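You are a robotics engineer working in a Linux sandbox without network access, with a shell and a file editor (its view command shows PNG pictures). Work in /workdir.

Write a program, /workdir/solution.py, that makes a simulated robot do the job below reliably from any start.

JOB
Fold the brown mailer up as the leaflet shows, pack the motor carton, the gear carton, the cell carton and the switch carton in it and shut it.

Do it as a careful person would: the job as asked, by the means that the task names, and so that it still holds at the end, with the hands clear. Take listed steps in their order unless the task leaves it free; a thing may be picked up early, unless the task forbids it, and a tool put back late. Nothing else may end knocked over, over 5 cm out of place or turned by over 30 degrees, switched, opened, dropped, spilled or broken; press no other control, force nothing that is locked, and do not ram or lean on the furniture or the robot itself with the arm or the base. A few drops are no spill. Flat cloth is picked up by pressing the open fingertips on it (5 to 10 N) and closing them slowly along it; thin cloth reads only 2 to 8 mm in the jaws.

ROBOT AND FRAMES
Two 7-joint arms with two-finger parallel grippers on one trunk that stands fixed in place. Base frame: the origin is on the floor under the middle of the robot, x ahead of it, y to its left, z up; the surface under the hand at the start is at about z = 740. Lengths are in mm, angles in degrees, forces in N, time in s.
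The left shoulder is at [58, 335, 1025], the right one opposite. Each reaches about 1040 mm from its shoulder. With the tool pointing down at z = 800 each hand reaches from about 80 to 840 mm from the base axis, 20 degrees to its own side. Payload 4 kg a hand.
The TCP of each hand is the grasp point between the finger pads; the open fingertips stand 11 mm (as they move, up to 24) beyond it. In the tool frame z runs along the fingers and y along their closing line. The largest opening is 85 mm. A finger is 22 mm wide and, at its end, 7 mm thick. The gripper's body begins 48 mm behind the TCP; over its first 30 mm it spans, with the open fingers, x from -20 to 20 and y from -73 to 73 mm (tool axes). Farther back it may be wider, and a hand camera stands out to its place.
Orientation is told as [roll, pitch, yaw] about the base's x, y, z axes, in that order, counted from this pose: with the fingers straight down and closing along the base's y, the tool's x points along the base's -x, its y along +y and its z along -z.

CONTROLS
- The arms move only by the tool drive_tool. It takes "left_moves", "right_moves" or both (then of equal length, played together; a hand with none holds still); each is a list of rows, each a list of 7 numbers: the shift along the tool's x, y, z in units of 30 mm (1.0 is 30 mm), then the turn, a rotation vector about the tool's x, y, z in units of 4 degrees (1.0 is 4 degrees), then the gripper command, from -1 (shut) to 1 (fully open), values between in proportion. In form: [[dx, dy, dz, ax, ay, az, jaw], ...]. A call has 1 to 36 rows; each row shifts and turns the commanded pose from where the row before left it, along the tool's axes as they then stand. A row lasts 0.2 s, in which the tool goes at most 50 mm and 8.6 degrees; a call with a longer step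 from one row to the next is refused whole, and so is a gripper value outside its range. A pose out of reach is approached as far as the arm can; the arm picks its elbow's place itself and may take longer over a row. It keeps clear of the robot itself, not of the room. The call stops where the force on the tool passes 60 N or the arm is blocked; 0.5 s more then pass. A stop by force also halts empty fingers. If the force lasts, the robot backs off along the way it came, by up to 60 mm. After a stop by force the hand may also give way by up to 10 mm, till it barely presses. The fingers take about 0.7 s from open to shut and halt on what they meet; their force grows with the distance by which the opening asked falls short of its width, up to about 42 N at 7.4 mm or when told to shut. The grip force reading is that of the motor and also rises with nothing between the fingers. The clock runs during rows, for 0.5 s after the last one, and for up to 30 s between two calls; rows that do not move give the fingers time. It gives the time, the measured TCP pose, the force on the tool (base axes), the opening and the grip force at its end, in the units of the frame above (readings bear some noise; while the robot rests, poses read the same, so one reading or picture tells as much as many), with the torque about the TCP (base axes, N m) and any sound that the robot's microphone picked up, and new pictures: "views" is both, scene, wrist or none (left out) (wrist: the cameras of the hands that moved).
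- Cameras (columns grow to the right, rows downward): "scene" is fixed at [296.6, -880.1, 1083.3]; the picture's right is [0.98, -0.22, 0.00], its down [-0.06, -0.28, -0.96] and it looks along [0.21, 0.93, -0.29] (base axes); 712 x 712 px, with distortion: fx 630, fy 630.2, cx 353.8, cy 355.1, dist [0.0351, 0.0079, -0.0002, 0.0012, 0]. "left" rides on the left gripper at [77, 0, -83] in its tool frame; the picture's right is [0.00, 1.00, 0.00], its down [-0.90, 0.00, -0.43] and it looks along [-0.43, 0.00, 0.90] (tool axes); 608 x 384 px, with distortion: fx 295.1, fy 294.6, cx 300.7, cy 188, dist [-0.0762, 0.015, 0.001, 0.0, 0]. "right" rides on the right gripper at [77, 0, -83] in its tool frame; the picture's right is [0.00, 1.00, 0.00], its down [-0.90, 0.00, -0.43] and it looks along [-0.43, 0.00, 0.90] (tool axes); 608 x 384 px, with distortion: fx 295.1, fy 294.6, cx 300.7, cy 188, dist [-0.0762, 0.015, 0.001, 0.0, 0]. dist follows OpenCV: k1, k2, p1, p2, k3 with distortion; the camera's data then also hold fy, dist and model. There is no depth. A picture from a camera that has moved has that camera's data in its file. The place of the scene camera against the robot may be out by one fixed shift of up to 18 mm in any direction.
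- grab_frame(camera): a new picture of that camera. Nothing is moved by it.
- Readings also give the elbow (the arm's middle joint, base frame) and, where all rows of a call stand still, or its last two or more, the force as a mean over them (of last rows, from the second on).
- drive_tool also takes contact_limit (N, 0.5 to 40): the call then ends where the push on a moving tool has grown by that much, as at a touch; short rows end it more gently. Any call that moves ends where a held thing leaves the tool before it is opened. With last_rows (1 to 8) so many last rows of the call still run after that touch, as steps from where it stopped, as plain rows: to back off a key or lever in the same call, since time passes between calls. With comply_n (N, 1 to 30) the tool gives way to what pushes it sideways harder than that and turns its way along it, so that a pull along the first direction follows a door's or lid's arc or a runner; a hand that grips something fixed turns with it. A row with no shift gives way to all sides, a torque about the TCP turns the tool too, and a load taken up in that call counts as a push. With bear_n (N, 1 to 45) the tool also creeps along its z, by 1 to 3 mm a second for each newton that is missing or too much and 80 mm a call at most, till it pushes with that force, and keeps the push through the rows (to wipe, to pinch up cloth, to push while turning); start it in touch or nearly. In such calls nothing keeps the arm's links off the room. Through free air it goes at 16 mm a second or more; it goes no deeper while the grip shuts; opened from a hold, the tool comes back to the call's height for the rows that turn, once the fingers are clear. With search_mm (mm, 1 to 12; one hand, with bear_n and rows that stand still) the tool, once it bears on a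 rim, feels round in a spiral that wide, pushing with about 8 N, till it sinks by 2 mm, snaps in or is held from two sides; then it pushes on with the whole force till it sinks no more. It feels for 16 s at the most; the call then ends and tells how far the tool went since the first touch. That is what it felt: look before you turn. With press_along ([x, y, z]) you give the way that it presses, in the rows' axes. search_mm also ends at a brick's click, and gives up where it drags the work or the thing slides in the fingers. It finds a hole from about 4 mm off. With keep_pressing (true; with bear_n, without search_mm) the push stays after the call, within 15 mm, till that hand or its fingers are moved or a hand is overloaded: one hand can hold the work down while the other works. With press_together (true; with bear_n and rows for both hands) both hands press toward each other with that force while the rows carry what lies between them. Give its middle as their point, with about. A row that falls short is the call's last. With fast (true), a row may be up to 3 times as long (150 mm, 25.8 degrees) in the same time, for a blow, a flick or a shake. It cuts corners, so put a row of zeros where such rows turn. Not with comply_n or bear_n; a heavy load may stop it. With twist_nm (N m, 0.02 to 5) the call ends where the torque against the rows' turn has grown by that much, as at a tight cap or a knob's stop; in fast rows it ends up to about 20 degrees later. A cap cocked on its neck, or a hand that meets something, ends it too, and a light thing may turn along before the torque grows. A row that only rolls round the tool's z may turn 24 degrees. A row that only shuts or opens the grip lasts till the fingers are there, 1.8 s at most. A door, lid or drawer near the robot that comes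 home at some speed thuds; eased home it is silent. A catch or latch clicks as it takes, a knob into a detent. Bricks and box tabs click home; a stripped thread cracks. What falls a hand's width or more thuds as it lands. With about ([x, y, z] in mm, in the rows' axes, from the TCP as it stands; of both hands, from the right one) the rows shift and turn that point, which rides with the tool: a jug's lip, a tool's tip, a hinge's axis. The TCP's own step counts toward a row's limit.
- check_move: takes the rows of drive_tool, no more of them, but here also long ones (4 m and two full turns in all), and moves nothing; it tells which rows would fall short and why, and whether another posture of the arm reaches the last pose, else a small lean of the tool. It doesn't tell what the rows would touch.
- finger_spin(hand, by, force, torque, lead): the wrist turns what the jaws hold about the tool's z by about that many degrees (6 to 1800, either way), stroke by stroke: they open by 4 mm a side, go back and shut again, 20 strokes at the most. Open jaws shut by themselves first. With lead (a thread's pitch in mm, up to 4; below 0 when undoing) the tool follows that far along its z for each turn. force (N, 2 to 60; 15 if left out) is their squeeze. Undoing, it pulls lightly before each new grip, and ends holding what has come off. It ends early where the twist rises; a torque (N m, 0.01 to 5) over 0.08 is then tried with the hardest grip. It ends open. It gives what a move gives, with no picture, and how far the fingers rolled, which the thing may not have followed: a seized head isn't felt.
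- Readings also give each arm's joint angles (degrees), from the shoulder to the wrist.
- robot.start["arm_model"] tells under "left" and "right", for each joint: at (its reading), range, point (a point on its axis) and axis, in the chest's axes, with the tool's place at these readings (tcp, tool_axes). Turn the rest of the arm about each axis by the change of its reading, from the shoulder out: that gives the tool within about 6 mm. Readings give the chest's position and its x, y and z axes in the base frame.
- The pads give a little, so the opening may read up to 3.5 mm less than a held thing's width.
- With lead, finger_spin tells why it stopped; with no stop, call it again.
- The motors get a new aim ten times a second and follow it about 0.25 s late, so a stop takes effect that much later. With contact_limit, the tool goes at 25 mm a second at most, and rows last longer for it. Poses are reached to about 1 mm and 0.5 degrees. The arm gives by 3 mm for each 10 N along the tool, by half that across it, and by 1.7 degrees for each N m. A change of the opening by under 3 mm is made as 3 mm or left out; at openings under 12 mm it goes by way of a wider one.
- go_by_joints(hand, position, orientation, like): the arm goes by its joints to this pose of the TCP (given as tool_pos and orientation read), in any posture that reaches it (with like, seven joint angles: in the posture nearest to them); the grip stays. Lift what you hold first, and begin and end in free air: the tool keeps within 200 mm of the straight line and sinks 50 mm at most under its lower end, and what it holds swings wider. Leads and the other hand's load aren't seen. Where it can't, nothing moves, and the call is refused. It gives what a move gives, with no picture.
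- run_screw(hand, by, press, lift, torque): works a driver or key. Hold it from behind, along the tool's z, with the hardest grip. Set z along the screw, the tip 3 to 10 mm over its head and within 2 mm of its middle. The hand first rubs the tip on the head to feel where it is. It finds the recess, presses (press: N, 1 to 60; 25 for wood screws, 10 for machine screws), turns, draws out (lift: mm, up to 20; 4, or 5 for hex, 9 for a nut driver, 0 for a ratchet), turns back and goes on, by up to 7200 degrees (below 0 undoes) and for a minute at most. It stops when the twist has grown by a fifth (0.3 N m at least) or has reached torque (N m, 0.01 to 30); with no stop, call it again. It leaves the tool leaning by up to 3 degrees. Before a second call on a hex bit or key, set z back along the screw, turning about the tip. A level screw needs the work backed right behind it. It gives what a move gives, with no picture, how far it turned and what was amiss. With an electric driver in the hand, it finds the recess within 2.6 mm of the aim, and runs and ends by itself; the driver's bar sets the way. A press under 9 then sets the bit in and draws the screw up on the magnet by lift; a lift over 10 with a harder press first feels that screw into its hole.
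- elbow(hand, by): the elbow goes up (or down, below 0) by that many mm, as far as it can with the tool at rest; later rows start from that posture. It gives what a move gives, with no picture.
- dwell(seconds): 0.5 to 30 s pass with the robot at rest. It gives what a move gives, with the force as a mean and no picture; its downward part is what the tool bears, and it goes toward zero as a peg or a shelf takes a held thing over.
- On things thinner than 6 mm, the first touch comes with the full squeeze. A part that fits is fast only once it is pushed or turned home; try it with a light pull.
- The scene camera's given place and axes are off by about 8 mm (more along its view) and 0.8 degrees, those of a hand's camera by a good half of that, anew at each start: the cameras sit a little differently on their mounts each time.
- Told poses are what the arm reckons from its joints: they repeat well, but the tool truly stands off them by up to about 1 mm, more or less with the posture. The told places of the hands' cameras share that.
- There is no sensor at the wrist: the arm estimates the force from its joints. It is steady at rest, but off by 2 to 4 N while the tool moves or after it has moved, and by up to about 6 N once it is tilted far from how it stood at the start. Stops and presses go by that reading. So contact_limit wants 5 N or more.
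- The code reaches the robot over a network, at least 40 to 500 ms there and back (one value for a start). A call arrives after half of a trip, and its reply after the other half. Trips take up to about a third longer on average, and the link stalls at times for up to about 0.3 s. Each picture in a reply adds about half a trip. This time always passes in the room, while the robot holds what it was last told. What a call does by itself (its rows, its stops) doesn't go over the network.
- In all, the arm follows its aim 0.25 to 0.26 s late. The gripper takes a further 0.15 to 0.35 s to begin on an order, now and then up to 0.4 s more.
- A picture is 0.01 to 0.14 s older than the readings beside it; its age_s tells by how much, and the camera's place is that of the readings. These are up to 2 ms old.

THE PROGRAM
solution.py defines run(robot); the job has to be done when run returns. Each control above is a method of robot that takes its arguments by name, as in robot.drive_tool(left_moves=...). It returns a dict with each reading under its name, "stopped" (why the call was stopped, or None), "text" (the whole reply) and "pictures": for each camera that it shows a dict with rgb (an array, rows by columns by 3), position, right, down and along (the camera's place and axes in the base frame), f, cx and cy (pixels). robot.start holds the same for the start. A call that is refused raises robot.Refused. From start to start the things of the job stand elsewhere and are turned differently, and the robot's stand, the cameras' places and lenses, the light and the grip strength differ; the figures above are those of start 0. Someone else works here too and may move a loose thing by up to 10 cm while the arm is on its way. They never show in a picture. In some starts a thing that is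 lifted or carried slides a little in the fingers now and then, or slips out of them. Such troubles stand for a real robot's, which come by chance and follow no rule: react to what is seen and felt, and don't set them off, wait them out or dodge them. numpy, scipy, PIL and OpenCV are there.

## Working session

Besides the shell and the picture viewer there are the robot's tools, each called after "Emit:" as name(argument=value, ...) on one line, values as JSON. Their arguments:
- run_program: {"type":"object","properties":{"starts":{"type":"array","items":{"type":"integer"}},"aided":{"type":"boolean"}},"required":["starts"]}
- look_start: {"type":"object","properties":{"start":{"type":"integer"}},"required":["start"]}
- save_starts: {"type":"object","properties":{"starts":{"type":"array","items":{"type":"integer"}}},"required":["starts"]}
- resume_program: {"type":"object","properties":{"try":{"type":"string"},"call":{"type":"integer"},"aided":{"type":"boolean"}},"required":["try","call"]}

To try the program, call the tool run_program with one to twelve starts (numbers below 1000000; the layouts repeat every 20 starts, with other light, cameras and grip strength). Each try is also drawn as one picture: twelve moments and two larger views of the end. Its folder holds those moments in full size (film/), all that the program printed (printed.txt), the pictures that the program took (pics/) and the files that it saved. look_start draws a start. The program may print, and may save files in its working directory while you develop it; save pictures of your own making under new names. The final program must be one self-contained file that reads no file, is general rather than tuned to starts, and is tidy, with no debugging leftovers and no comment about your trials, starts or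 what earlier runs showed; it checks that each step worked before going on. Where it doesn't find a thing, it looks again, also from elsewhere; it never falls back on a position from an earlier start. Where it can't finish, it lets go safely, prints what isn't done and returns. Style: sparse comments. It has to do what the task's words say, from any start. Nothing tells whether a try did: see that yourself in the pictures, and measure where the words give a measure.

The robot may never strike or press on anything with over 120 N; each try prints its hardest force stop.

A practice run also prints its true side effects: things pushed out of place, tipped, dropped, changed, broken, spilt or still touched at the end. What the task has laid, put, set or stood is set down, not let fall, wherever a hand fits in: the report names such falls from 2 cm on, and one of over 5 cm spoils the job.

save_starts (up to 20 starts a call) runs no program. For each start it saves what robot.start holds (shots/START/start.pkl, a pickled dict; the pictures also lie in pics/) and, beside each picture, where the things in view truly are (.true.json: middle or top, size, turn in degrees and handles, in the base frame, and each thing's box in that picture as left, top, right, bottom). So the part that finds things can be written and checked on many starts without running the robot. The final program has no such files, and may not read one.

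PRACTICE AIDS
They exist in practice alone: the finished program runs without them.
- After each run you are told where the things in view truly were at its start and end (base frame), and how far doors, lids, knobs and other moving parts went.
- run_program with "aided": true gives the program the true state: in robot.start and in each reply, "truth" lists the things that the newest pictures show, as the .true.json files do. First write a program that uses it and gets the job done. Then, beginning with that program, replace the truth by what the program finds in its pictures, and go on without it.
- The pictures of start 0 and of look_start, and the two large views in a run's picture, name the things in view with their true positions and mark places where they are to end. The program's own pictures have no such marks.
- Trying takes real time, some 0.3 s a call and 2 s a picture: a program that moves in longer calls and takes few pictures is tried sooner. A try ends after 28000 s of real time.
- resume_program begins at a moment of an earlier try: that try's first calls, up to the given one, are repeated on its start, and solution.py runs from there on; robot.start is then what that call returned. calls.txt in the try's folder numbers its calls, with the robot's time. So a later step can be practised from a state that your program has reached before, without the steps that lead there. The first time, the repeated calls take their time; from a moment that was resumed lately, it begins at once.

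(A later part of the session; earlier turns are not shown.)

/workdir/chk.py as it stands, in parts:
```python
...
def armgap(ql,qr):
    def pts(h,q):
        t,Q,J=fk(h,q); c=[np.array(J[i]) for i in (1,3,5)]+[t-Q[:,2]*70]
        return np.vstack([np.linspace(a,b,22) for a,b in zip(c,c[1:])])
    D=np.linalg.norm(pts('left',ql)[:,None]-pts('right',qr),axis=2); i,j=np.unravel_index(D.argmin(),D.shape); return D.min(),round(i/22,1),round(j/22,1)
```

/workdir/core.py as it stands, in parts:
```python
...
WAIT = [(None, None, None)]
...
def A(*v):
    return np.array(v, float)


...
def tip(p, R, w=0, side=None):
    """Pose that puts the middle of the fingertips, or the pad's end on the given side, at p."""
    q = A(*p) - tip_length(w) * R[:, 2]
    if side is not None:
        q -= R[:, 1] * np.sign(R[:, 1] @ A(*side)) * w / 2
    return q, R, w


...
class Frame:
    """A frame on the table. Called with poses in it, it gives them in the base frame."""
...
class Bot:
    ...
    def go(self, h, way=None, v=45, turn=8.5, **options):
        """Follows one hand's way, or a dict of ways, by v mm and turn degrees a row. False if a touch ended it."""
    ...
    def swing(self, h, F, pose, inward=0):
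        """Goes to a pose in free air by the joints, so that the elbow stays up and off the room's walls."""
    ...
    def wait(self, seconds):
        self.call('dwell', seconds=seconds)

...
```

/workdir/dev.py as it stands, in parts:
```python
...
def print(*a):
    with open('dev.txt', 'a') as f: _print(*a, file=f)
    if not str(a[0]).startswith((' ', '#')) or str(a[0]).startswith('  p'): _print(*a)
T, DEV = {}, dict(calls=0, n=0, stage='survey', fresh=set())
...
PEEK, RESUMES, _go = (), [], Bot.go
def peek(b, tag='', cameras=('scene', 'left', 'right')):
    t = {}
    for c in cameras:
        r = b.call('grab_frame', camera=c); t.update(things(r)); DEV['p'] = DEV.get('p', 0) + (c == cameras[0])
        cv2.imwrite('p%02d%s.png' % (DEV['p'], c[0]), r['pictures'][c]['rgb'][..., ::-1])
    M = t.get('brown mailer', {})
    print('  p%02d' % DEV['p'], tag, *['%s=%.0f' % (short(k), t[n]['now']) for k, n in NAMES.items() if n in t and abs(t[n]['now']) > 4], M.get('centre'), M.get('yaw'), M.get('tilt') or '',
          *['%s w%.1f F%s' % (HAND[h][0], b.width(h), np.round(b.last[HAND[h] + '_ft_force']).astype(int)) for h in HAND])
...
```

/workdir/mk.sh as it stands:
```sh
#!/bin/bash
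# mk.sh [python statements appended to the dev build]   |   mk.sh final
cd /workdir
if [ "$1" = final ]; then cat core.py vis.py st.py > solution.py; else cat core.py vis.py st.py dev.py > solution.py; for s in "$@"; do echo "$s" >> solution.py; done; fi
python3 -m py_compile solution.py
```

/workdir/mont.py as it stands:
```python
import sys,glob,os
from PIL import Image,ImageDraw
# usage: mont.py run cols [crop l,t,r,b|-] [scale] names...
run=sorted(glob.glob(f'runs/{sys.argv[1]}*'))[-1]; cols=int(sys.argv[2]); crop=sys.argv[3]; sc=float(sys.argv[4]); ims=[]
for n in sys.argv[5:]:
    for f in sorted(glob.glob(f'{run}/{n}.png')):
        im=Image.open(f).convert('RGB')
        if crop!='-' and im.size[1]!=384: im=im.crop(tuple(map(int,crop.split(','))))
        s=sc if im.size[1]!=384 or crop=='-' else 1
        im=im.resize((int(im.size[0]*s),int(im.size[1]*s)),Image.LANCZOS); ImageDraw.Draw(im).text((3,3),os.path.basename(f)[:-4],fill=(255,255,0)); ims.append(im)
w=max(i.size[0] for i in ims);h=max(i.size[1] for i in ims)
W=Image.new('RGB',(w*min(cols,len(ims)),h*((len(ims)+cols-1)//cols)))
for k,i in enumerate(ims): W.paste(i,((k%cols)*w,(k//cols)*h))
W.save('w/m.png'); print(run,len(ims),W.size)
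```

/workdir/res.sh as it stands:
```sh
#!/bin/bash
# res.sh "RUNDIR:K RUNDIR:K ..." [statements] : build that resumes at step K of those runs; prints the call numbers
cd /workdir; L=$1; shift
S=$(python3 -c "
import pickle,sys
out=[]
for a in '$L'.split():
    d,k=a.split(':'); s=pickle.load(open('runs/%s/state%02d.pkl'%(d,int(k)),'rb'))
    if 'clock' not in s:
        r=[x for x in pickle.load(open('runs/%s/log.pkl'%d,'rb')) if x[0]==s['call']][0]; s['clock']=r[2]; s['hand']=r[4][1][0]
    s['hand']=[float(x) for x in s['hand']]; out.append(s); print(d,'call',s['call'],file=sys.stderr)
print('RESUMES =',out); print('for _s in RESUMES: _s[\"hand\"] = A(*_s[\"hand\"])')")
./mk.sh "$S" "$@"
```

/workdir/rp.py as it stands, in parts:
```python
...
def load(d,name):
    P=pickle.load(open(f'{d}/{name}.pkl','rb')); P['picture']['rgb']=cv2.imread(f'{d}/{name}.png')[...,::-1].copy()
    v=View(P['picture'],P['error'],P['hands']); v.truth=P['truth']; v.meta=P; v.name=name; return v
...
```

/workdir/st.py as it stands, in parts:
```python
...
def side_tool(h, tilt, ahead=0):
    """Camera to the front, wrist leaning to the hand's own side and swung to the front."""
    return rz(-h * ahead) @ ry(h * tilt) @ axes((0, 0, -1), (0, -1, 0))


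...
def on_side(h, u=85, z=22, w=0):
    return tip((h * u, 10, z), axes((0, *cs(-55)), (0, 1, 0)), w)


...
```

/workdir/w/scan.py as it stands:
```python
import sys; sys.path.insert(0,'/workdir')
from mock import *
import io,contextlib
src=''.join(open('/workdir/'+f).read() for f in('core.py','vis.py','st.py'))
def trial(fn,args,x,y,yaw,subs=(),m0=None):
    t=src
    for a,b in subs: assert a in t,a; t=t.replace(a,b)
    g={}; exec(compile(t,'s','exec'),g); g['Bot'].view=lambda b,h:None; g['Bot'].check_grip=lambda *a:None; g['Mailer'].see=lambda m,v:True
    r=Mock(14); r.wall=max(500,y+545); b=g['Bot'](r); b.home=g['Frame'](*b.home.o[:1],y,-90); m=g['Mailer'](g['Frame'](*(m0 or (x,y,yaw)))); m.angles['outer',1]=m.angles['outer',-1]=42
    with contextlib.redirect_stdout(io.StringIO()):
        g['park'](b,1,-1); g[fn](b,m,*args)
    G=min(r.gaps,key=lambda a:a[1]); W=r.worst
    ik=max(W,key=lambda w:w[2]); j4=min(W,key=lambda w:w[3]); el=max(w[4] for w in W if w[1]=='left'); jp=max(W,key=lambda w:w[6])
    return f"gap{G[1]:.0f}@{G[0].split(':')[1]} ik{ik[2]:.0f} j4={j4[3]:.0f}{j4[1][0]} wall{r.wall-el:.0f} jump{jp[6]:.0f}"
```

```bash
cd /workdir && python3 - <<'E'
import pickle,glob,chk,numpy as np
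np.set_printoptions(precision=0,suppress=True,linewidth=200)
for d in sorted(glob.glob('runs/043*')):
    L=pickle.load(open(d+'/log.pkl','rb')); out={}
    st=[pickle.load(open(f,'rb')) for f in sorted(glob.glob(d+'/state*.pkl'))]
    for n,at,t,why,H in L:
        k=max([s['k'] for s in st if s['call']<n],default=0)
        G=chk.armgap(np.array(H[-1][4]),np.array(H[1][4]))
        if G[0]<out.get(k,(130,))[0]: out[k]=(round(G[0]),G[1:],at,np.array(H[-1][4]),np.array(H[1][4]))
    print(d,'home',round(st[0]['home']))
    for k,v in out.items(): print('   ',k,*v)
E
```

```text
runs/043_start41 home 32
    1 126 (np.float64(0.6), np.float64(2.0)) crease_walls:640 [ 26.  68.   4.  49. -18.  89.  19.] [ 70.  37.   3.  99.  26.  52. -30.]
    4 118 (np.float64(1.9), np.float64(1.4)) roll:751 [   8.   52.  -46.  127.  113.   58. -140.] [  72.   71.   74.   84.  -56.   75. -175.]
runs/043_start42 home 31
    1 125 (np.float64(0.6), np.float64(2.0)) crease_walls:640 [ 26.  68.   3.  50. -18.  88.  19.] [ 70.  37.   3.  99.  26.  52. -30.]
    4 116 (np.float64(1.9), np.float64(1.4)) roll:751 [   9.   52.  -45.  127.  113.   57. -140.] [  72.   71.   74.   84.  -56.   76. -175.]
runs/043_start43 home -23
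    4 124 (np.float64(1.9), np.float64(1.5)) roll:748 [   7.   67.  -65.  119.  110.   80. -132.] [  67.   64.   65.   89.  -46.   66. -174.]
    5 75 (np.float64(1.4), np.float64(2.1)) roll:748 [  71.   98.  114.   83.  -86.  111. -169.] [   7.   54.  -47.  126.  117.   57. -137.]
runs/043_start44 home 74
    4 97 (np.float64(2.1), np.float64(1.4)) roll:748 [   4.   48.  -40.  132.  122.   51. -144.] [  73.   95.  111.   75.  -86.  108. -176.]
    5 122 (np.float64(1.5), np.float64(1.9)) roll:748 [  66.   64.   68.   96.  -48.   63. -166.] [  12.   71.  -67.  112.  110.   82. -128.]
runs/043_start45 home -45
    4 120 (np.float64(1.9), np.float64(1.5)) roll:748 [   9.   70.  -69.  116.  110.   84. -129.] [  66.   64.   66.   92.  -46.   65. -170.]
    5 84 (np.float64(1.4), np.float64(2.0)) roll:748 [  72.   95.  111.   78.  -84.  108. -174.] [   7.   50.  -41.  129.  120.   52. -141.]
runs/043_start46 home 75
    1 89 (np.float64(0.6), np.float64(2.0)) crease_walls:640 [ 26.  66.  10.  55. -22.  87.  26.] [ 73.  41.   5.  90.  22.  57. -28.]
runs/043_start48 home -45
    4 115 (np.float64(1.8), np.float64(1.5)) roll:751 [  13.   63.  -60.  116.  105.   76. -136.] [  66.   62.   61.   91.  -41.   61. -172.]
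    5 96 (np.float64(1.4), np.float64(2.1)) roll:748 [  71.   98.  117.   80.  -88.  113. -175.] [   5.   51.  -42.  129.  122.   51. -138.]
runs/043_start49 home 75
    1 88 (np.float64(0.6), np.float64(2.0)) crease_walls:640 [ 25.  66.  10.  54. -22.  88.  26.] [ 72.  42.   4.  89.  23.  57. -28.]
    4 91 (np.float64(2.0), np.float64(1.4)) roll:748 [   6.   48.  -39.  132.  121.   52. -145.] [  73.   95.  111.   75.  -85.  108. -175.]
    5 122 (np.float64(1.5), np.float64(1.9)) roll:748 [  66.   64.   68.   96.  -48.   63. -167.] [  12.   70.  -67.  112.  110.   81. -127.]
```

```bash
cd /workdir && cat > t.py <<'E'
def lock_first(b, m, h):
    F = m.F
    def deep(z, tilt, w):
        return tip(A(h * 90, 0, z + 36) + 36 * side_tool(h, tilt)[:, 2], side_tool(h, tilt), w, (h, 0, 0))
    b.pose[h] = (*b.pose[h][:2], 15)
    peek(b, 'start')
    b.go(-h, F(on_side(-h, 85, w=14)) + WAIT * 4)
    peek(b, 'clamp open')
    b.go(h, F(deep(16, -5, 15), deep(15, -8, 15)), turn=0.8)
    peek(b, '-8')
    b.go(h, F(deep(14, -11, 15), deep(13, -14, 15), deep(12, -16, 15)), turn=0.8)
    peek(b, '-16')
    b.wait(2)
    peek(b, 'wait')
    raise Enough
for _s in RESUMES: _s['call'] = 110
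E
./res.sh "043_start41:4" "USE_TRUTH=False" "$(cat t.py)"
```

```text
043_start41 call 90
```

Emit:
resume_program(try="043_start41", call=110, aided=true)

```text
start 41: the program ran to its end; ended at 304 s after 19 calls; force stops 0; side effects: kit mailer left front ear is still touched; kit mailer left back ear is still touched; kit mailer right side is still touched; kit mailer right inner is still touched; picture: runs/045_start41/film.png
truly, at the start (base frame, mm): brown mailer middle [527.0, -27.0, 741.0], turned -115.0 degrees; motor carton middle [521.0, 388.0, 755.0], turned -96.0 degrees; brown mailer inside top [531.0, -28.0, 743.0], turned -115.0 degrees; gear carton middle [513.0, -403.0, 754.0], turned 161.0 degrees; cell carton middle [542.0, -320.0, 753.0], turned 156.0 degrees; switch carton middle [609.0, 385.0, 753.0], turned -92.0 degrees; brown mailer left front ear middle [497.0, 109.0, 741.0], turned to -0.0 degrees (shut 90.0, open 0.0); brown mailer left inner wall middle [604.0, 138.0, 741.0], turned to 0.0 degrees (shut 90.0, open 0.0); brown mailer left wall top middle [591.0, 109.0, 741.0], turned to 0.0 degrees (shut 90.0, open 0.0); brown mailer left outer wall middle [577.0, 80.0, 741.0], turned to -0.0 degrees (shut 90.0, open 0.0); brown mailer front wall middle [450.0, 10.0, 741.0], turned to 0.0 degrees (shut 90.0, open 0.0); brown mailer left back ear middle [650.0, 37.0, 741.0], turned to 0.0 degrees (shut 90.0, open 0.0); brown mailer right wall top middle [464.0, -162.0, 741.0], turned to 0.0 degrees (shut 90.0, open 0.0); brown mailer right outer wall middle [477.0, -133.0, 741.0], turned to -0.0 degrees (shut 90.0, open 0.0); brown mailer right inner wall middle [450.0, -191.0, 741.0], turned to 0.0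 degrees (shut 90.0, open 0.0); brown mailer right front ear middle [404.0, -90.0, 741.0], turned to -0.0 degrees (shut 90.0, open 0.0)
truly, at the end (base frame, mm): brown mailer middle [496.0, 31.0, 741.0], turned -89.0 degrees; motor carton middle [521.0, 388.0, 755.0], turned -96.0 degrees; brown mailer inside top [500.0, 31.0, 743.0], turned -89.0 degrees; gear carton middle [513.0, -403.0, 754.0], turned 161.0 degrees; cell carton middle [542.0, -320.0, 753.0], turned 156.0 degrees; brown mailer right inner wall middle [498.0, -50.0, 773.0], turned to 110.9 degrees (shut 90.0, open 0.0); brown mailer right outer wall middle [498.0, -57.0, 771.0], turned to 90.4 degrees (shut 90.0, open 0.0); brown mailer right wall top middle [498.0, -53.0, 801.0], turned to 69.1 degrees (shut 90.0, open 0.0); brown mailer left front ear middle [459.0, 119.0, 772.0], turned to 82.7 degrees (shut 90.0, open 0.0); brown mailer left outer wall middle [494.0, 142.0, 760.0], turned to 40.0 degrees (shut 90.0, open 0.0); brown mailer right back ear middle [532.0, -53.0, 771.0], turned to 90.0 degrees (shut 90.0, open 0.0); brown mailer right front ear middle [462.0, -54.0, 772.0], turned to 90.0 degrees (shut 90.0, open 0.0); brown mailer left back ear middle [529.0, 120.0, 771.0], turned to 82.8 degrees (shut 90.0, open 0.0); brown mailer left wall top middle [494.0, 167.0, 781.0], turned to 1.0 degrees (shut 90.0, open 0.0); brown mailer left inner wall middle [494.0, 190.0, 802.0], turned to 1.1 degrees (shut 90.0, open 0.0); brown mailer front wall middle [436.0, 30.0, 770.0], turned to 82.4 degrees (shut 90.0, open 0.0)
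truly, parts that move: brown mailer left front ear turns from 90 (shut) to 0 (open) degrees: -0 at the start, -0 to 90.4 on the way, 82.7 at the end; brown mailer left inner wall turns from 90 (shut) to 0 (open) degrees: 0 at the start, 0 to 1.3 on the way, 1.1 at the end; brown mailer left wall top turns from 90 (shut) to 0 (open) degrees: 0 at the start, 0 to 1.2 on the way, 1 at the end; brown mailer left outer wall turns from 90 (shut) to 0 (open) degrees: -0 at the start, -0 to 44.2 on the way, 40 at the end; brown mailer front wall turns from 90 (shut) to 0 (open) degrees: 0 at the start, 0 to 92.4 on the way, 82.4 at the end; brown mailer left back ear turns from 90 (shut) to 0 (open) degrees: 0 at the start, 0 to 90.4 on the way, 82.8 at the end; brown mailer right wall top turns from 90 (shut) to 0 (open) degrees: 0 at the start, 0 to 77.6 on the way, 69.1 at the end; brown mailer right outer wall turns from 90 (shut) to 0 (open) degrees: -0 at the start, -0 to 90.4 on the way, 90.4 at the end
  p01 start rbe=90 rfe=90 row=89 rwt=69 riw=103 lbe=90 lfe=90 low=39 [496.0, 33.0, 742.0] -89.0  r w15.5 F[1 0 0] l w3.2 F[-1  1  1]
  p02 clamp open rbe=90 rfe=89 row=89 rwt=69 riw=103 lbe=85 lfe=85 low=39 [496.0, 33.0, 742.0] -89.0  r w15.5 F[1 1 1] l w14.0 F[-1 -1  0]
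  p03 -8 rbe=90 rfe=91 row=90 rwt=68 riw=108 lbe=82 lfe=82 low=40 [496.0, 31.0, 741.0] -89.0  r w16.5 F[1 0 3] l w14.0 F[-1  0  0]
  p04 -16 fw=82 rbe=90 rfe=90 row=90 rwt=69 riw=111 lbe=83 lfe=83 low=40 [496.0, 31.0, 741.0] -89.0  r w16.8 F[0 2 3] l w14.0 F[-1  0  0]
  p05 wait fw=82 rbe=90 rfe=90 row=90 rwt=69 riw=111 lbe=83 lfe=83 low=40 [496.0, 31.0, 741.0] -89.0  r w16.8 F[0 2 3] l w14.0 F[-1  0  0]
end t 303.7 calls 129 clicks 0
```

```bash
cd /workdir
for s in 43 44 45 48 49; do echo == $s; grep -E "^ +v[0-9]+ (motor|gear|cell|switch)|^   (motor|gear)|^#(6|7|8|9)|SOUND|STOP" runs/043_start$s/dev.txt | cut -c1-130; done | head -150; cat runs/043_start46/dev.txt
```

```text
== 43
  SOUND 111 roll:748 ['heard: click, click']
  SOUND 131 roll:748 ['heard: click, click']
#6 packmotor call 143 t 434.7
  v019 motor [489. 311.] mf 0.4 [-1.7 -0.5] 0
  v020 motor [489. 311.] mf 0.2 [-2.5 -0.8] 0
  STOP 159 pack:832 stopped in row 2 (left hand): the force on the tool changed by as much as was as
   motor [-52.  19.  14.] -176
#7 packgear call 170 t 482.0
  v027 gear [ 564. -429.] mf 0.4 [-1.4 -0.5] 0
  v028 gear [ 563. -430.] mf 0.2 [-1.6 -0.9] 0
   motor [-53.  19.  14.] -176 gear [53. 22. 13.] 3
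#8 packcell call 197 t 527.3
  v035 cell [ 505. -365.] mf 0.4 [ 1.3 -0. ] -1
  v036 cell [ 506. -365.] mf 0.3 [ 1.8 -0.5] 0
   motor [-53.  19.  14.] -176 gear [53. 21. 13.] 3 cell [  1. -29.  12.] -86
#9 packswitch call 222 t 567.6
  v043 switch [507. 397.] mf 0.4 [-2.  -0.6] 0
  v044 switch [506. 397.] mf 0.3 [-3.  -0.5] 0
   motor [-53.  19.  14.] -176 gear [53. 21. 13.] 3 cell [  1. -29.  12.] -86 switch [-1. 20. 12.] -177
== 44
  SOUND 112 roll:748 ['heard: click, click']
  SOUND 132 roll:748 ['heard: click, click']
#6 packmotor call 144 t 434.8
  v019 motor [467. 431.] mf 0.3 [0.8 2.5] 0
  v020 motor [466. 433.] mf 0.2 [0.2 3.9] 1
   motor [-53.  18.  14.] 1
#7 packgear call 171 t 477.1
  v027 gear [ 347. -292.] mf 0.3 [-1.7  0.1] 1
  v028 gear [ 347. -292.] mf 0.2 [-2.2 -0.3] 1
   motor [-53.  18.  14.] 1 gear [54. 21. 13.] 180
#8 packcell call 198 t 523.5
  v035 cell [ 395. -369.] mf 0.4 [ 1.6 -1.2] 0
  v036 cell [ 395. -370.] mf 0.2 [ 2.  -1.5] 0
   motor [-53.  18.  14.] 1 gear [54. 21. 13.] 180 cell [  1. -28.  12.] 90
#9 packswitch call 223 t 562.5
  v043 switch [379. 425.] mf 0.3 [-0.1  2.7] 0
  v044 switch [379. 426.] mf 0.3 [-0.5  3.8] 0
   motor [-53.  18.  14.] 1 gear [54. 20. 13.] 180 cell [  1. -28.  12.] 90 switch [ 0. 19. 12.] 0
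== 45
  SOUND 115 roll:751 ['heard: click, click']
  SOUND 136 roll:751 ['heard: click, click']
#6 packmotor call 148 t 432.9
  v021 motor [477. 258.] mf 0.3 [ 1.9 -0.1] 1
  v022 motor [477. 258.] mf 0.2 [ 2.2 -0.1] 1
   motor [-54.  22.  14.] -176
#7 packgear call 175 t 478.1
  v029 gear [ 488. -451.] mf 0.3 [ 1.6 -0.1] 0
  v030 gear [ 488. -451.] mf 0.2 [2.  0.1] -1
   motor [-54.  22.  14.] -176 gear [55. 23. 13.] -177
#8 packcell call 202 t 520.5
  v037 cell [ 564. -413.] mf 0.3 [-0.6 -1.4] 0
  v038 cell [ 565. -413.] mf 0.2 [-0.2 -1.5] 0
   motor [-54.  22.  14.] -176 gear [55. 24. 13.] -177 cell [  2. -28.  12.] -86
#9 packswitch call 227 t 563.4
  v045 switch [517. 336.] mf 0.4 [1.4 0.3] 0
  v046 switch [518. 336.] mf 0.3 [ 2.  -0.3] 0
   motor [-54.  21.  14.] -176 gear [55. 23. 13.] -177 cell [  2. -28.  12.] -86 switch [-2. 27. 12.] -177
== 48
  SOUND 133 roll:756 ['heard: click, click']
  SOUND 149 roll:748 ['heard: click, click']
#6 packmotor call 161 t 463.6
  v027 motor [408. 334.] mf 0.6 [-0.9 -3.6] 0
  v028 motor [407. 334.] mf 0.4 [-1.8 -3.8] 1
   motor [-56.  17.  14.] 7
#7 packgear call 188 t 509.2
  v035 gear [ 416. -401.] mf 0.4 [-0.5  1.3] 1
  v036 gear [ 415. -401.] mf 0.3 [-0.5  0.6] 1
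   motor [-56.  17.  14.] 7 gear [53. 22. 13.] -174
#8 packcell call 215 t 556.3
  v043 cell [ 394. -488.] mf 0.4 [-0.1 -1. ] 0
  v044 cell [ 394. -488.] mf 0.3 [ 0.1 -1. ] 0
   motor [-55.  17.  14.] 7 gear [54. 23. 13.] -174 cell [  1. -28.  12.] 97
#9 packswitch call 240 t 594.2
  v051 switch [446. 255.] mf 0.5 [-1.5 -4.3] 0
  v052 switch [445. 255.] mf 0.4 [-1.8 -4.3] 0
   motor [-56.  17.  14.] 7 gear [54. 23. 13.] -174 cell [  0. -27.  12.] 97 switch [-2. 20. 12.] 7
== 49
  SOUND 111 roll:748 ['heard: click, click']
  SOUND 131 roll:748 ['heard: click, click']
#6 packmotor call 143 t 453.7
  v019 motor [326. 410.] mf 0.4 [-0.8 -2.4] 0
  v020 motor [325. 409.] mf 0.2 [-1.8 -2.9] 0
   motor [-54.  20.  14.] -179
#7 packgear call 170 t 505.7
  v027 gear [ 440. -253.] mf 0.4 [-0.8  0.8] 0
  v028 gear [ 440. -253.] mf 0.3 [-1.3  0.6] 0
   motor [-54.  20.  14.] -179 gear [55. 22. 13.] 179
#8 packcell call 197 t 557.3
  v035 cell [ 418. -338.] mf 0.4 [0.1 0.6] 0
  v036 cell [ 418. -339.] mf 0.2 [0.1 0.4] 0
   motor [-54.  20.  14.] -179 gear [55. 22. 13.] 179 cell [  1. -27.  12.] 90
#9 packswitch call 222 t 599.9
  v043 switch [286. 488.] mf 0.3 [-0.8 -2. ] 1
  v044 switch [286. 488.] mf 0.2 [-1.4 -2.4] 0
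   motor [-55.  20.  14.] -179 gear [55. 22. 13.] 179 cell [  1. -28.  12.] 90 switch [-2. 20. 12.] 180
  v003 522 138 -69.3 ag 0.88 err [-1.8 -0.5] 0.7 tilt 0 
  home 75.0 [ 5.4 -3.6 -0.4 -0.1 -0.5 -0.4] [-8.8  0.7  6.6  0.1  0.7  0.1]
#1 crease_walls call 16 t 44.5
  v007 523 138 -69.2 ag 0.82 err [-1.3  0.2] 0.8 tilt 0 
raising the front and back walls: a hand fell short of its way
  v009 443 70 -112.5 ag 0.64 err [-1.8 -0.9] 0.5 tilt 0 fw=16 bw=31
Not done: raising the front and back walls
end t 114.9 calls 41 clicks 0
```

```bash
cd /workdir && cat runs/043_start48/dev.txt | head -24 | cut -c1-170; python3 - <<'E'
import pickle,glob,numpy as np
for d in sorted(glob.glob('runs/043*')):
    s=pickle.load(open(d+'/state01.pkl','rb')); T={}
    for f in sorted(glob.glob(d+'/v*.pkl')):
        v=pickle.load(open(f,'rb'))
        for k,t in v['truth'].items():
            if k.endswith('carton'):
                c=np.array(t['centre'])
                if k in T and np.linalg.norm(c-T[k])>8 and k.split()[0] not in v['stage']: print(d,f[-8:-4],v['stage'],k,T[k],c)
                T[k]=c
E
ls runs/043_start44 runs/043_start44/film | head -30; cat runs/043_start44/calls.txt | sed -n '100,112p' | cut -c1-200
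```

```text
  v011 526 -146 18.9 ag 0.87 err [ 1.4 -2.2] -0.1 tilt 0 
  home -45.0 [-0.2 -1.  -1.4  0.1 -0.3  0.2] [ 7.1  1.3  5.7  0.3 -0.2 -0.3]
#1 crease_walls call 28 t 49.3
  v015 527 -147 19.0 ag 0.70 err [ 2.3 -2.5] -0.0 tilt 0 
  v017 493 -46 -87.0 ag 0.89 err [ 0.7 -0. ] 0.0 tilt 0 fw=58 bw=73 l=-4/-0
#2 crease_side-1 call 58 t 123.6
  v019 494 -45 -85.9 ag 0.89 err [ 1.  -0.3] 0.1 tilt 0 fw=58 bw=72 l=-4/-0 lbe=66/69 lfe=75/75 low=48/48
#3 crease_side1 call 80 t 189.1
  v021 498 -44 -84.8 ag 0.88 err [ 1.  -0.4] 0.2 tilt 0 fw=58 bw=72 l=-5/-0 lbe=59/68 lfe=73 low=44 rbe=69 rfe=81/77 row=46
#4 lock_first1 call 102 t 258.8
  SOUND 133 roll:756 ['heard: click, click']
  v023 499 -44 -84.2 ag 0.95 err [ 1.1 -1.5] 0.8 tilt 0 l=-2/-1 lbe=60/83 lfe=73 low=35 fw=91 bw=89 rbe=85 rfe=85 row=90/90 rwt=84/82 riw=94/98
#5 lock_second-1 call 141 t 380.3
  SOUND 149 roll:748 ['heard: click, click']
  v025 499 -44 -83.5 ag 0.94 err [ 1.9 -1.6] 0.5 tilt 0 l=-1/-1 lbe=90/90 lfe=85 low=89/90 lwt=84/80 liw=94/99
#6 packmotor call 161 t 463.6
  v027 motor [408. 334.] mf 0.6 [-0.9 -3.6] 0
  v028 motor [407. 334.] mf 0.4 [-1.8 -3.8] 1
  v030 499 -43 -83.6 ag 0.98 err [ 2.3 -0.6] 0.4 tilt 0 l=-1
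  v033 500 -44 -83.5 ag 0.94 err [ 1.9 -0.7] 0.5 tilt 0 l=-0/-1
   motor [-56.  17.  14.] 7
#7 packgear call 188 t 509.2
  v035 gear [ 416. -401.] mf 0.4 [-0.5  1.3] 1
  v036 gear [ 415. -401.] mf 0.3 [-0.5  0.6] 1
runs/043_start43 v053 wings_in motor carton [515.  35. 754.] [506.  36. 754.]
runs/043_start43 v053 wings_in gear carton [525. -70. 753.] [516. -71. 753.]
runs/043_start43 v053 wings_in cell carton [470. -21. 752.] [460. -21. 752.]
runs/043_start43 v053 wings_in switch carton [520. -17. 752.] [511. -16. 752.]
runs/043_start44 v053 wings_in motor carton [518. 132. 754.] [509. 133. 754.]
runs/043_start44 v053 wings_in gear carton [521.  25. 753.] [512.  24. 753.]
runs/043_start44 v053 wings_in cell carton [471.  79. 752.] [462.  78. 752.]
runs/043_start44 v053 wings_in switch carton [519.  79. 752.] [510.  78. 752.]
runs/043_start44 v055 tuck_in switch carton [510.  78. 752.] [502.  77. 752.]
runs/043_start45 v055 wings_in motor carton [521.   8. 754.] [510.   7. 754.]
runs/043_start45 v055 wings_in gear carton [531. -99. 753.] [ 521. -101.  753.]
runs/043_start45 v055 wings_in cell carton [475. -51. 752.] [464. -52. 752.]
runs/043_start45 v055 wings_in switch carton [531. -42. 752.] [520. -44. 752.]
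runs/043_start49 v053 wings_in motor carton [522. 137. 754.] [512. 141. 754.]
runs/043_start49 v053 wings_in gear carton [523.  28. 753.] [512.  31. 753.]
runs/043_start49 v053 wings_in cell carton [473.  83. 752.] [461.  86. 752.]
runs/043_start49 v053 wings_in switch carton [521.  84. 752.] [510.  88. 752.]
runs/043_start44:
calls.txt
dev.txt
film
film.png
log.pkl
pics
printed.txt
s003.pkl
s007.pkl
s009.pkl
s011.pkl
s013.pkl
s015.pkl
s017.pkl
s022.pkl
s025.pkl
s030.pkl
s033.pkl
s038.pkl
s041.pkl
s046.pkl
s049.pkl
s051.pkl
s053.pkl
s055.pkl
solution.py
state01.pkl
state02.pkl
state03.pkl
100 270.7 s drive_tool
101 280.8 s go_by_joints
102 282.2 s drive_tool
103 284.4 s drive_tool
104 285.4 s drive_tool
105 286.6 s drive_tool
106 295.2 s go_by_joints
107 297.2 s drive_tool
108 300.0 s drive_tool
109 306.5 s drive_tool
110 309.2 s drive_tool
111 310.1 s drive_tool
112 315.5 s drive_tool
```

```bash
cd /workdir && python3 mont.py 043_start44 3 - 1.0 v021 v023 v024 v037 v039 v040 v045 v047 v048
```

```text
runs/043_start44 9 (1824, 1152)
```

View /workdir/w/m.png

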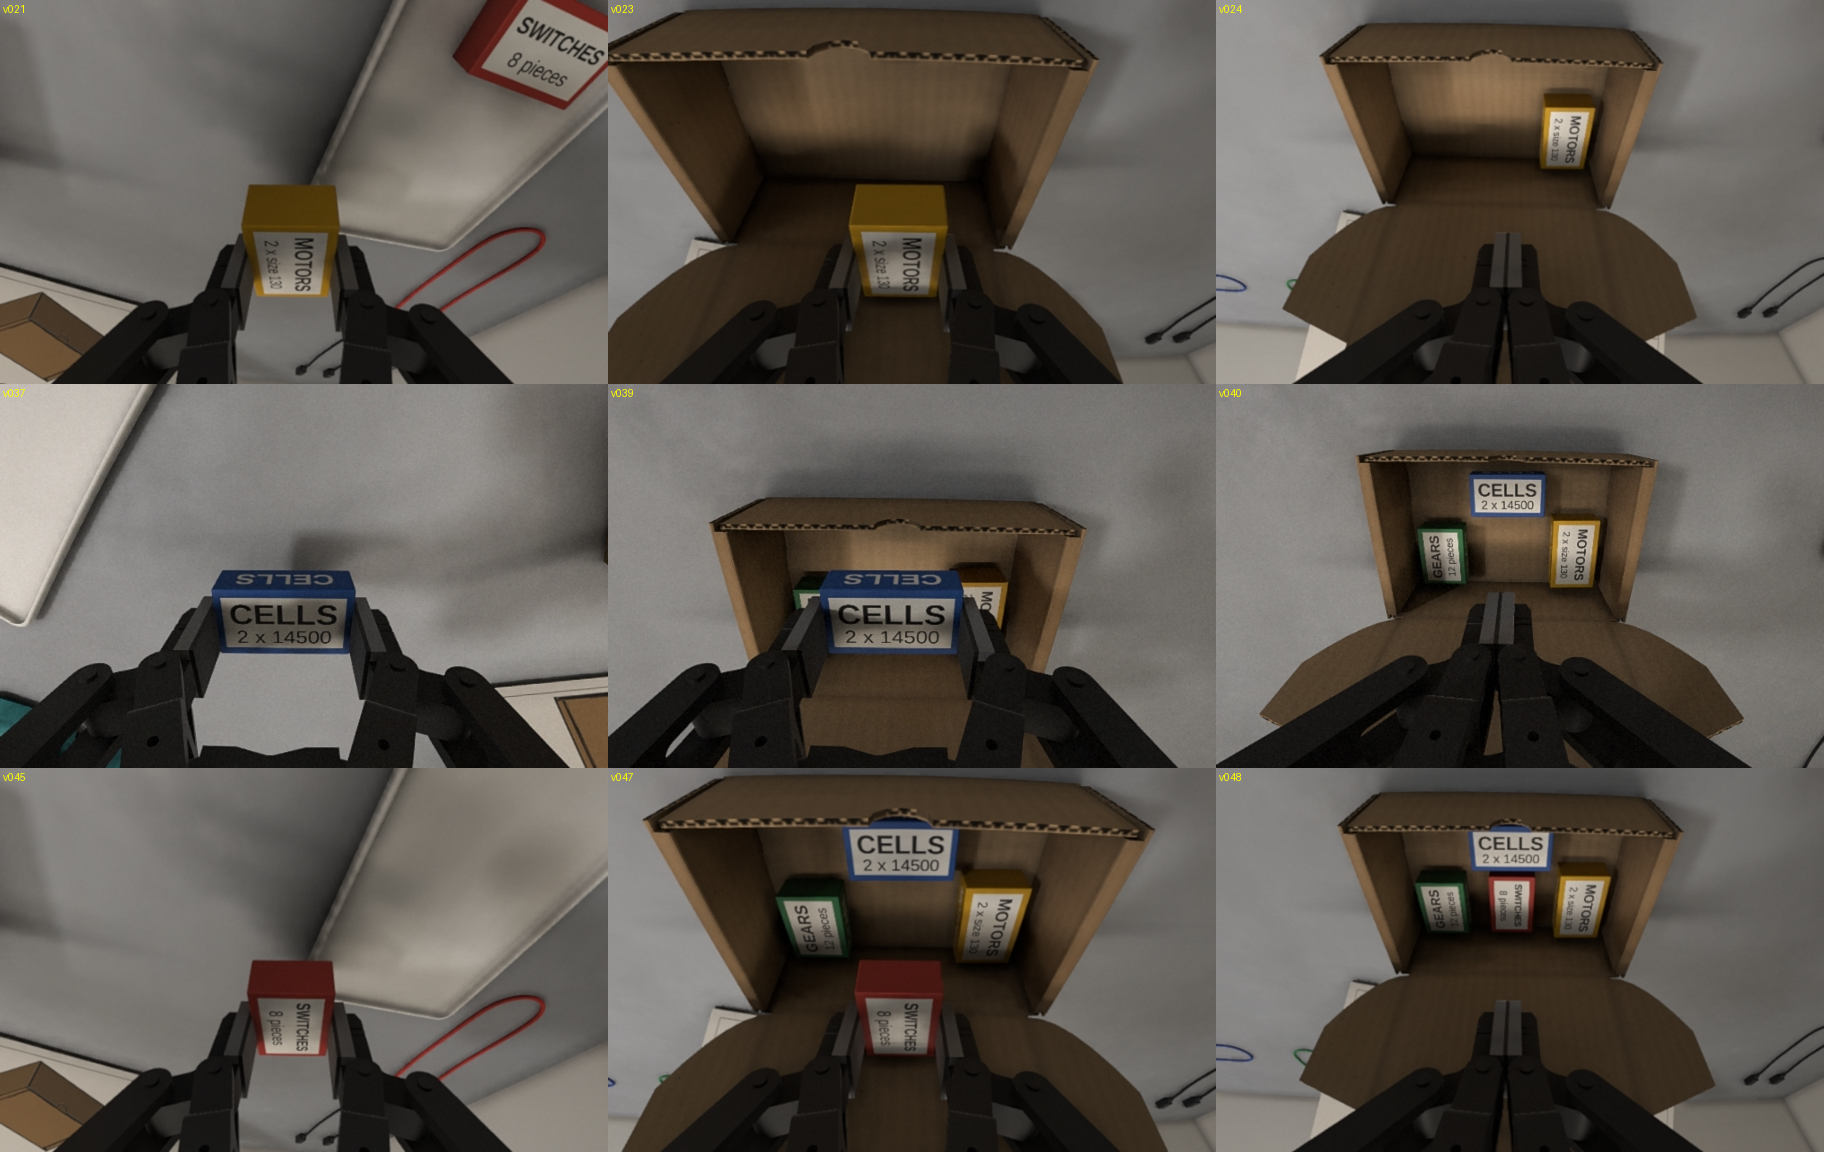

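```bash
cd /workdir && cat rp.py; tail -8 runs/043_start44/dev.txt; ls runs/043_start44/s0*.pkl | tail -2; python3 rp.py 043_start44/055 043_start44/053 043_start45/057
```

```text
import sys,pickle,glob,os,time
exec(''.join(open('/workdir/'+f).read() for f in('core.py','vis.py','st.py')))
np.set_printoptions(precision=1,suppress=True,linewidth=200)
exec(open('/workdir/dev.py').read().split('def where')[0]); print=_print
def load(d,name):
    P=pickle.load(open(f'{d}/{name}.pkl','rb')); P['picture']['rgb']=cv2.imread(f'{d}/{name}.png')[...,::-1].copy()
    v=View(P['picture'],P['error'],P['hands']); v.truth=P['truth']; v.meta=P; v.name=name; return v
def replay(d,s):
    S=pickle.load(open(f'{d}/{s}.pkl','rb')); V=[load(d,n) for n in S['views']]
    if S['before'] is None:
        E={v.meta['h']:np.zeros(6) for v in V}
        for v in V: v.error=E[v.meta['h']]
        m=Mailer(Frame(490,0,-90)); m.search(V,260,180); return m,V,m.fit(V,True),S
    o,yaw,ang,loose=S['before']; m=Mailer(Frame(*o[:2],yaw)); m.angles.update(ang); m.loose=loose
    ag=[]; f=m.fit; m.fit=lambda *a:(ag.append(f(*a)),ag[-1])[1]; m.see(V); return m,V,ag[-1],S
def line(m,V,ag):
    t={k:x for v in V for k,x in v.truth.items()}; M=t.get('brown mailer'); out=''
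    if M: out='err %s %.1f'%(m.F.o[:2]-M['centre'][:2],(m.F.yaw-M['yaw']+180)%360-180)
    return 'ag %.2f %s '%(ag,out)+' '.join('%s=%.0f'%(short(k),m.angles[k])+('/%.0f'%t[NAMES[k]]['now'] if NAMES[k] in t else '') for k in m.loose)
def draw(m,V):
    out=[]
    for v in V:
        im=v.rgb.copy(); im[v.free==0]//=2; W,q,n,c=v.edges(m.F,panels(m.angles),3); X=v.project(W@m.F.place(np.vstack(panels(m.angles)))); g=np.abs(((X-q)*n).sum(1))
        cv2.drawContours(im,cv2.findContours(v.cover(m.F,panels(m.angles)),cv2.RETR_LIST,cv2.CHAIN_APPROX_NONE)[0],-1,(0,0,255),1)
        for p,e in zip(q,g): cv2.circle(im,p.round().astype(int).tolist(),1,(0,255,0) if e<1.5 else (255,0,0),-1)
        out.append(im)
    if len(out)%2: out.append(out[0]*0)
    return np.vstack([np.hstack(out[i:i+2]) for i in range(0,len(out),2)])
if __name__=='__main__':
    ims=[]
    for a in sys.argv[1:]:
        r,s=a.split('/')
        for f in sorted(glob.glob(f'/workdir/runs/{r}*/s{s}.pkl')):
            if 'state' in f: continue
            d=os.path.dirname(f); m,V,ag,S=replay(d,os.path.basename(f)[:-4]); print(f[14:-4],S['stage'],line(m,V,ag))
            if len(ims)<3: ims.append(draw(m,V))
    cv2.imwrite('/workdir/w/m.png',np.vstack(ims)[...,::-1])
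#10 crease_flaps call 248 t 600.4
  v051 500 79 -89.4 ag 0.96 err [1.5 0. ] 0.6 tilt 0 l=1/0 tf=33/34 rlw=60/60 llw=60/60
#11 wings_in call 272 t 679.3
  v053 489 79 -89.7 ag 0.92 err [-1.3  0.1] 0.3 tilt 0 tf=32/34 l=50/48 rlw=88/88 llw=86/88
#12 tuck_in call 286 t 721.9
  v055 482 78 -89.0 ag 0.95 err [-0.2  0.9] 1.0 tilt 0 rlw=88/89 llw=86/89 l=78 tf=90
Not done: shutting the lid
end t 792.1 calls 303 clicks 4
runs/043_start44/s053.pkl
runs/043_start44/s055.pkl
043_start44/s055 tuck_in ag 0.95 err [-0.2  0.9] 1.0 rlw=88/89 llw=86/89 l=78 tf=90
043_start44/s053 wings_in ag 0.92 err [-1.3  0.1] 0.3 tf=32/34 l=50/48 rlw=88/88 llw=86/88
043_start45/s057 tuck_in ag 0.93 err [-0.1 -0.6] 0.7 rlw=86/89 llw=85/89 l=77 tf=91
```

View /workdir/w/m.png

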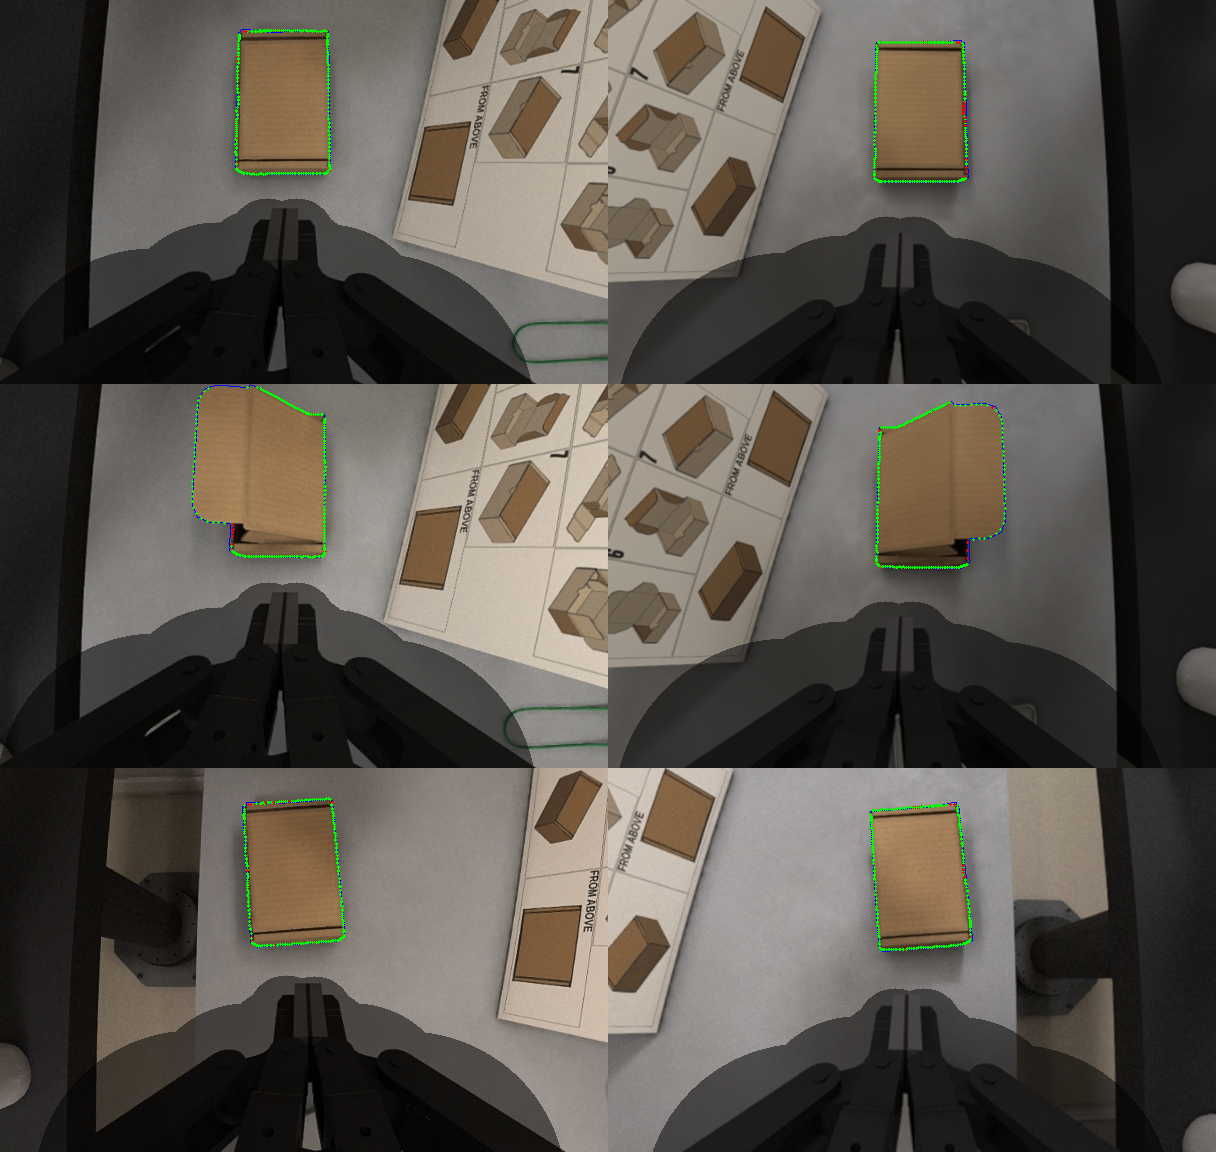

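```bash
cd /workdir/w && cat > s3.py <<'E'
from scan import *
g={}; exec(compile(src,'s','exec'),g); Frame=g['Frame']; tip=g['tip']; st=g['side_tool']; A=g['A']
np.set_printoptions(precision=0,suppress=True,linewidth=200)
def ik(h,p,R,q,fix,val):
    def full(r): return np.insert(r,fix,val)
    def miss(r):
        t,Q,_=chk.fk(h,full(r)); return np.r_[t-p,200*Rot.from_matrix(R.T@Q).as_rotvec()]
    s=chk.least_squares(miss,np.delete(q,fix)); return full(s.x),s.cost
for x in(470,490):
 for y in(-45,15,75):
  out=[]
  for d in(-5,0,5,10,15):
    F=Frame(x,y,-90+d); o=''
    for tilt in(-16,-11):
      (p,R,w),=F(tip(A(90,0,48)+36*st(1,tilt)[:,2],st(1,tilt),15,(1,0,0)))
      q,c=ik('right',p,R,np.array([66,60,58,89,-50,64,-173.]),6,-173)
      (p2,R2,_),=F(g['on_side'](-1)); ql,c2=ik('left',p2,R2,np.array([8,52,-46,127,113,58,-141.]),0,5)
      o+=f' j1={q[0]:.0f},j2={q[1]:.0f} g{chk.armgap(ql,q)[0]:.0f}' if c<1 else ' --'
    out.append(f'd{d}:'+o)
  print(x,y,' | '.join(out))
E
python3 s3.py
```

```text
470 -45 d-5: j1=73,j2=68 g110 j1=69,j2=61 g150 | d0: j1=70,j2=63 g126 j1=66,j2=57 g163 | d5: j1=68,j2=60 g137 j1=62,j2=54 g169 | d10: j1=65,j2=56 g143 j1=59,j2=51 g172 | d15: j1=63,j2=54 g147 j1=56,j2=50 g175
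470 15 d-5: j1=78,j2=84 g73 j1=76,j2=74 g114 | d0: j1=77,j2=75 g89 j1=74,j2=67 g130 | d5: j1=75,j2=69 g104 j1=71,j2=62 g144 | d10: j1=73,j2=65 g120 j1=68,j2=59 g156 | d15: j1=70,j2=61 g129 j1=65,j2=56 g162
470 75 d-5: -- -- | d0: -- j1=78,j2=87 g95 | d5: j1=78,j2=85 g71 j1=77,j2=76 g109 | d10: j1=78,j2=76 g84 j1=75,j2=69 g122 | d15: j1=76,j2=71 g94 j1=72,j2=64 g131
490 -45 d-5: j1=70,j2=69 g105 j1=67,j2=62 g146 | d0: j1=68,j2=65 g121 j1=64,j2=58 g157 | d5: j1=66,j2=61 g133 j1=60,j2=55 g166 | d10: j1=63,j2=58 g142 j1=57,j2=53 g170 | d15: j1=60,j2=55 g146 j1=54,j2=51 g173
490 15 d-5: j1=75,j2=86 g71 j1=74,j2=76 g110 | d0: j1=74,j2=77 g85 j1=71,j2=69 g126 | d5: j1=72,j2=70 g100 j1=69,j2=64 g140 | d10: j1=70,j2=66 g114 j1=65,j2=60 g150 | d15: j1=67,j2=62 g128 j1=62,j2=57 g160
490 75 d-5: -- -- | d0: -- j1=74,j2=93 g98 | d5: j1=75,j2=88 g71 j1=75,j2=77 g106 | d10: j1=75,j2=78 g81 j1=72,j2=70 g119 | d15: j1=73,j2=72 g92 j1=69,j2=66 g129
```

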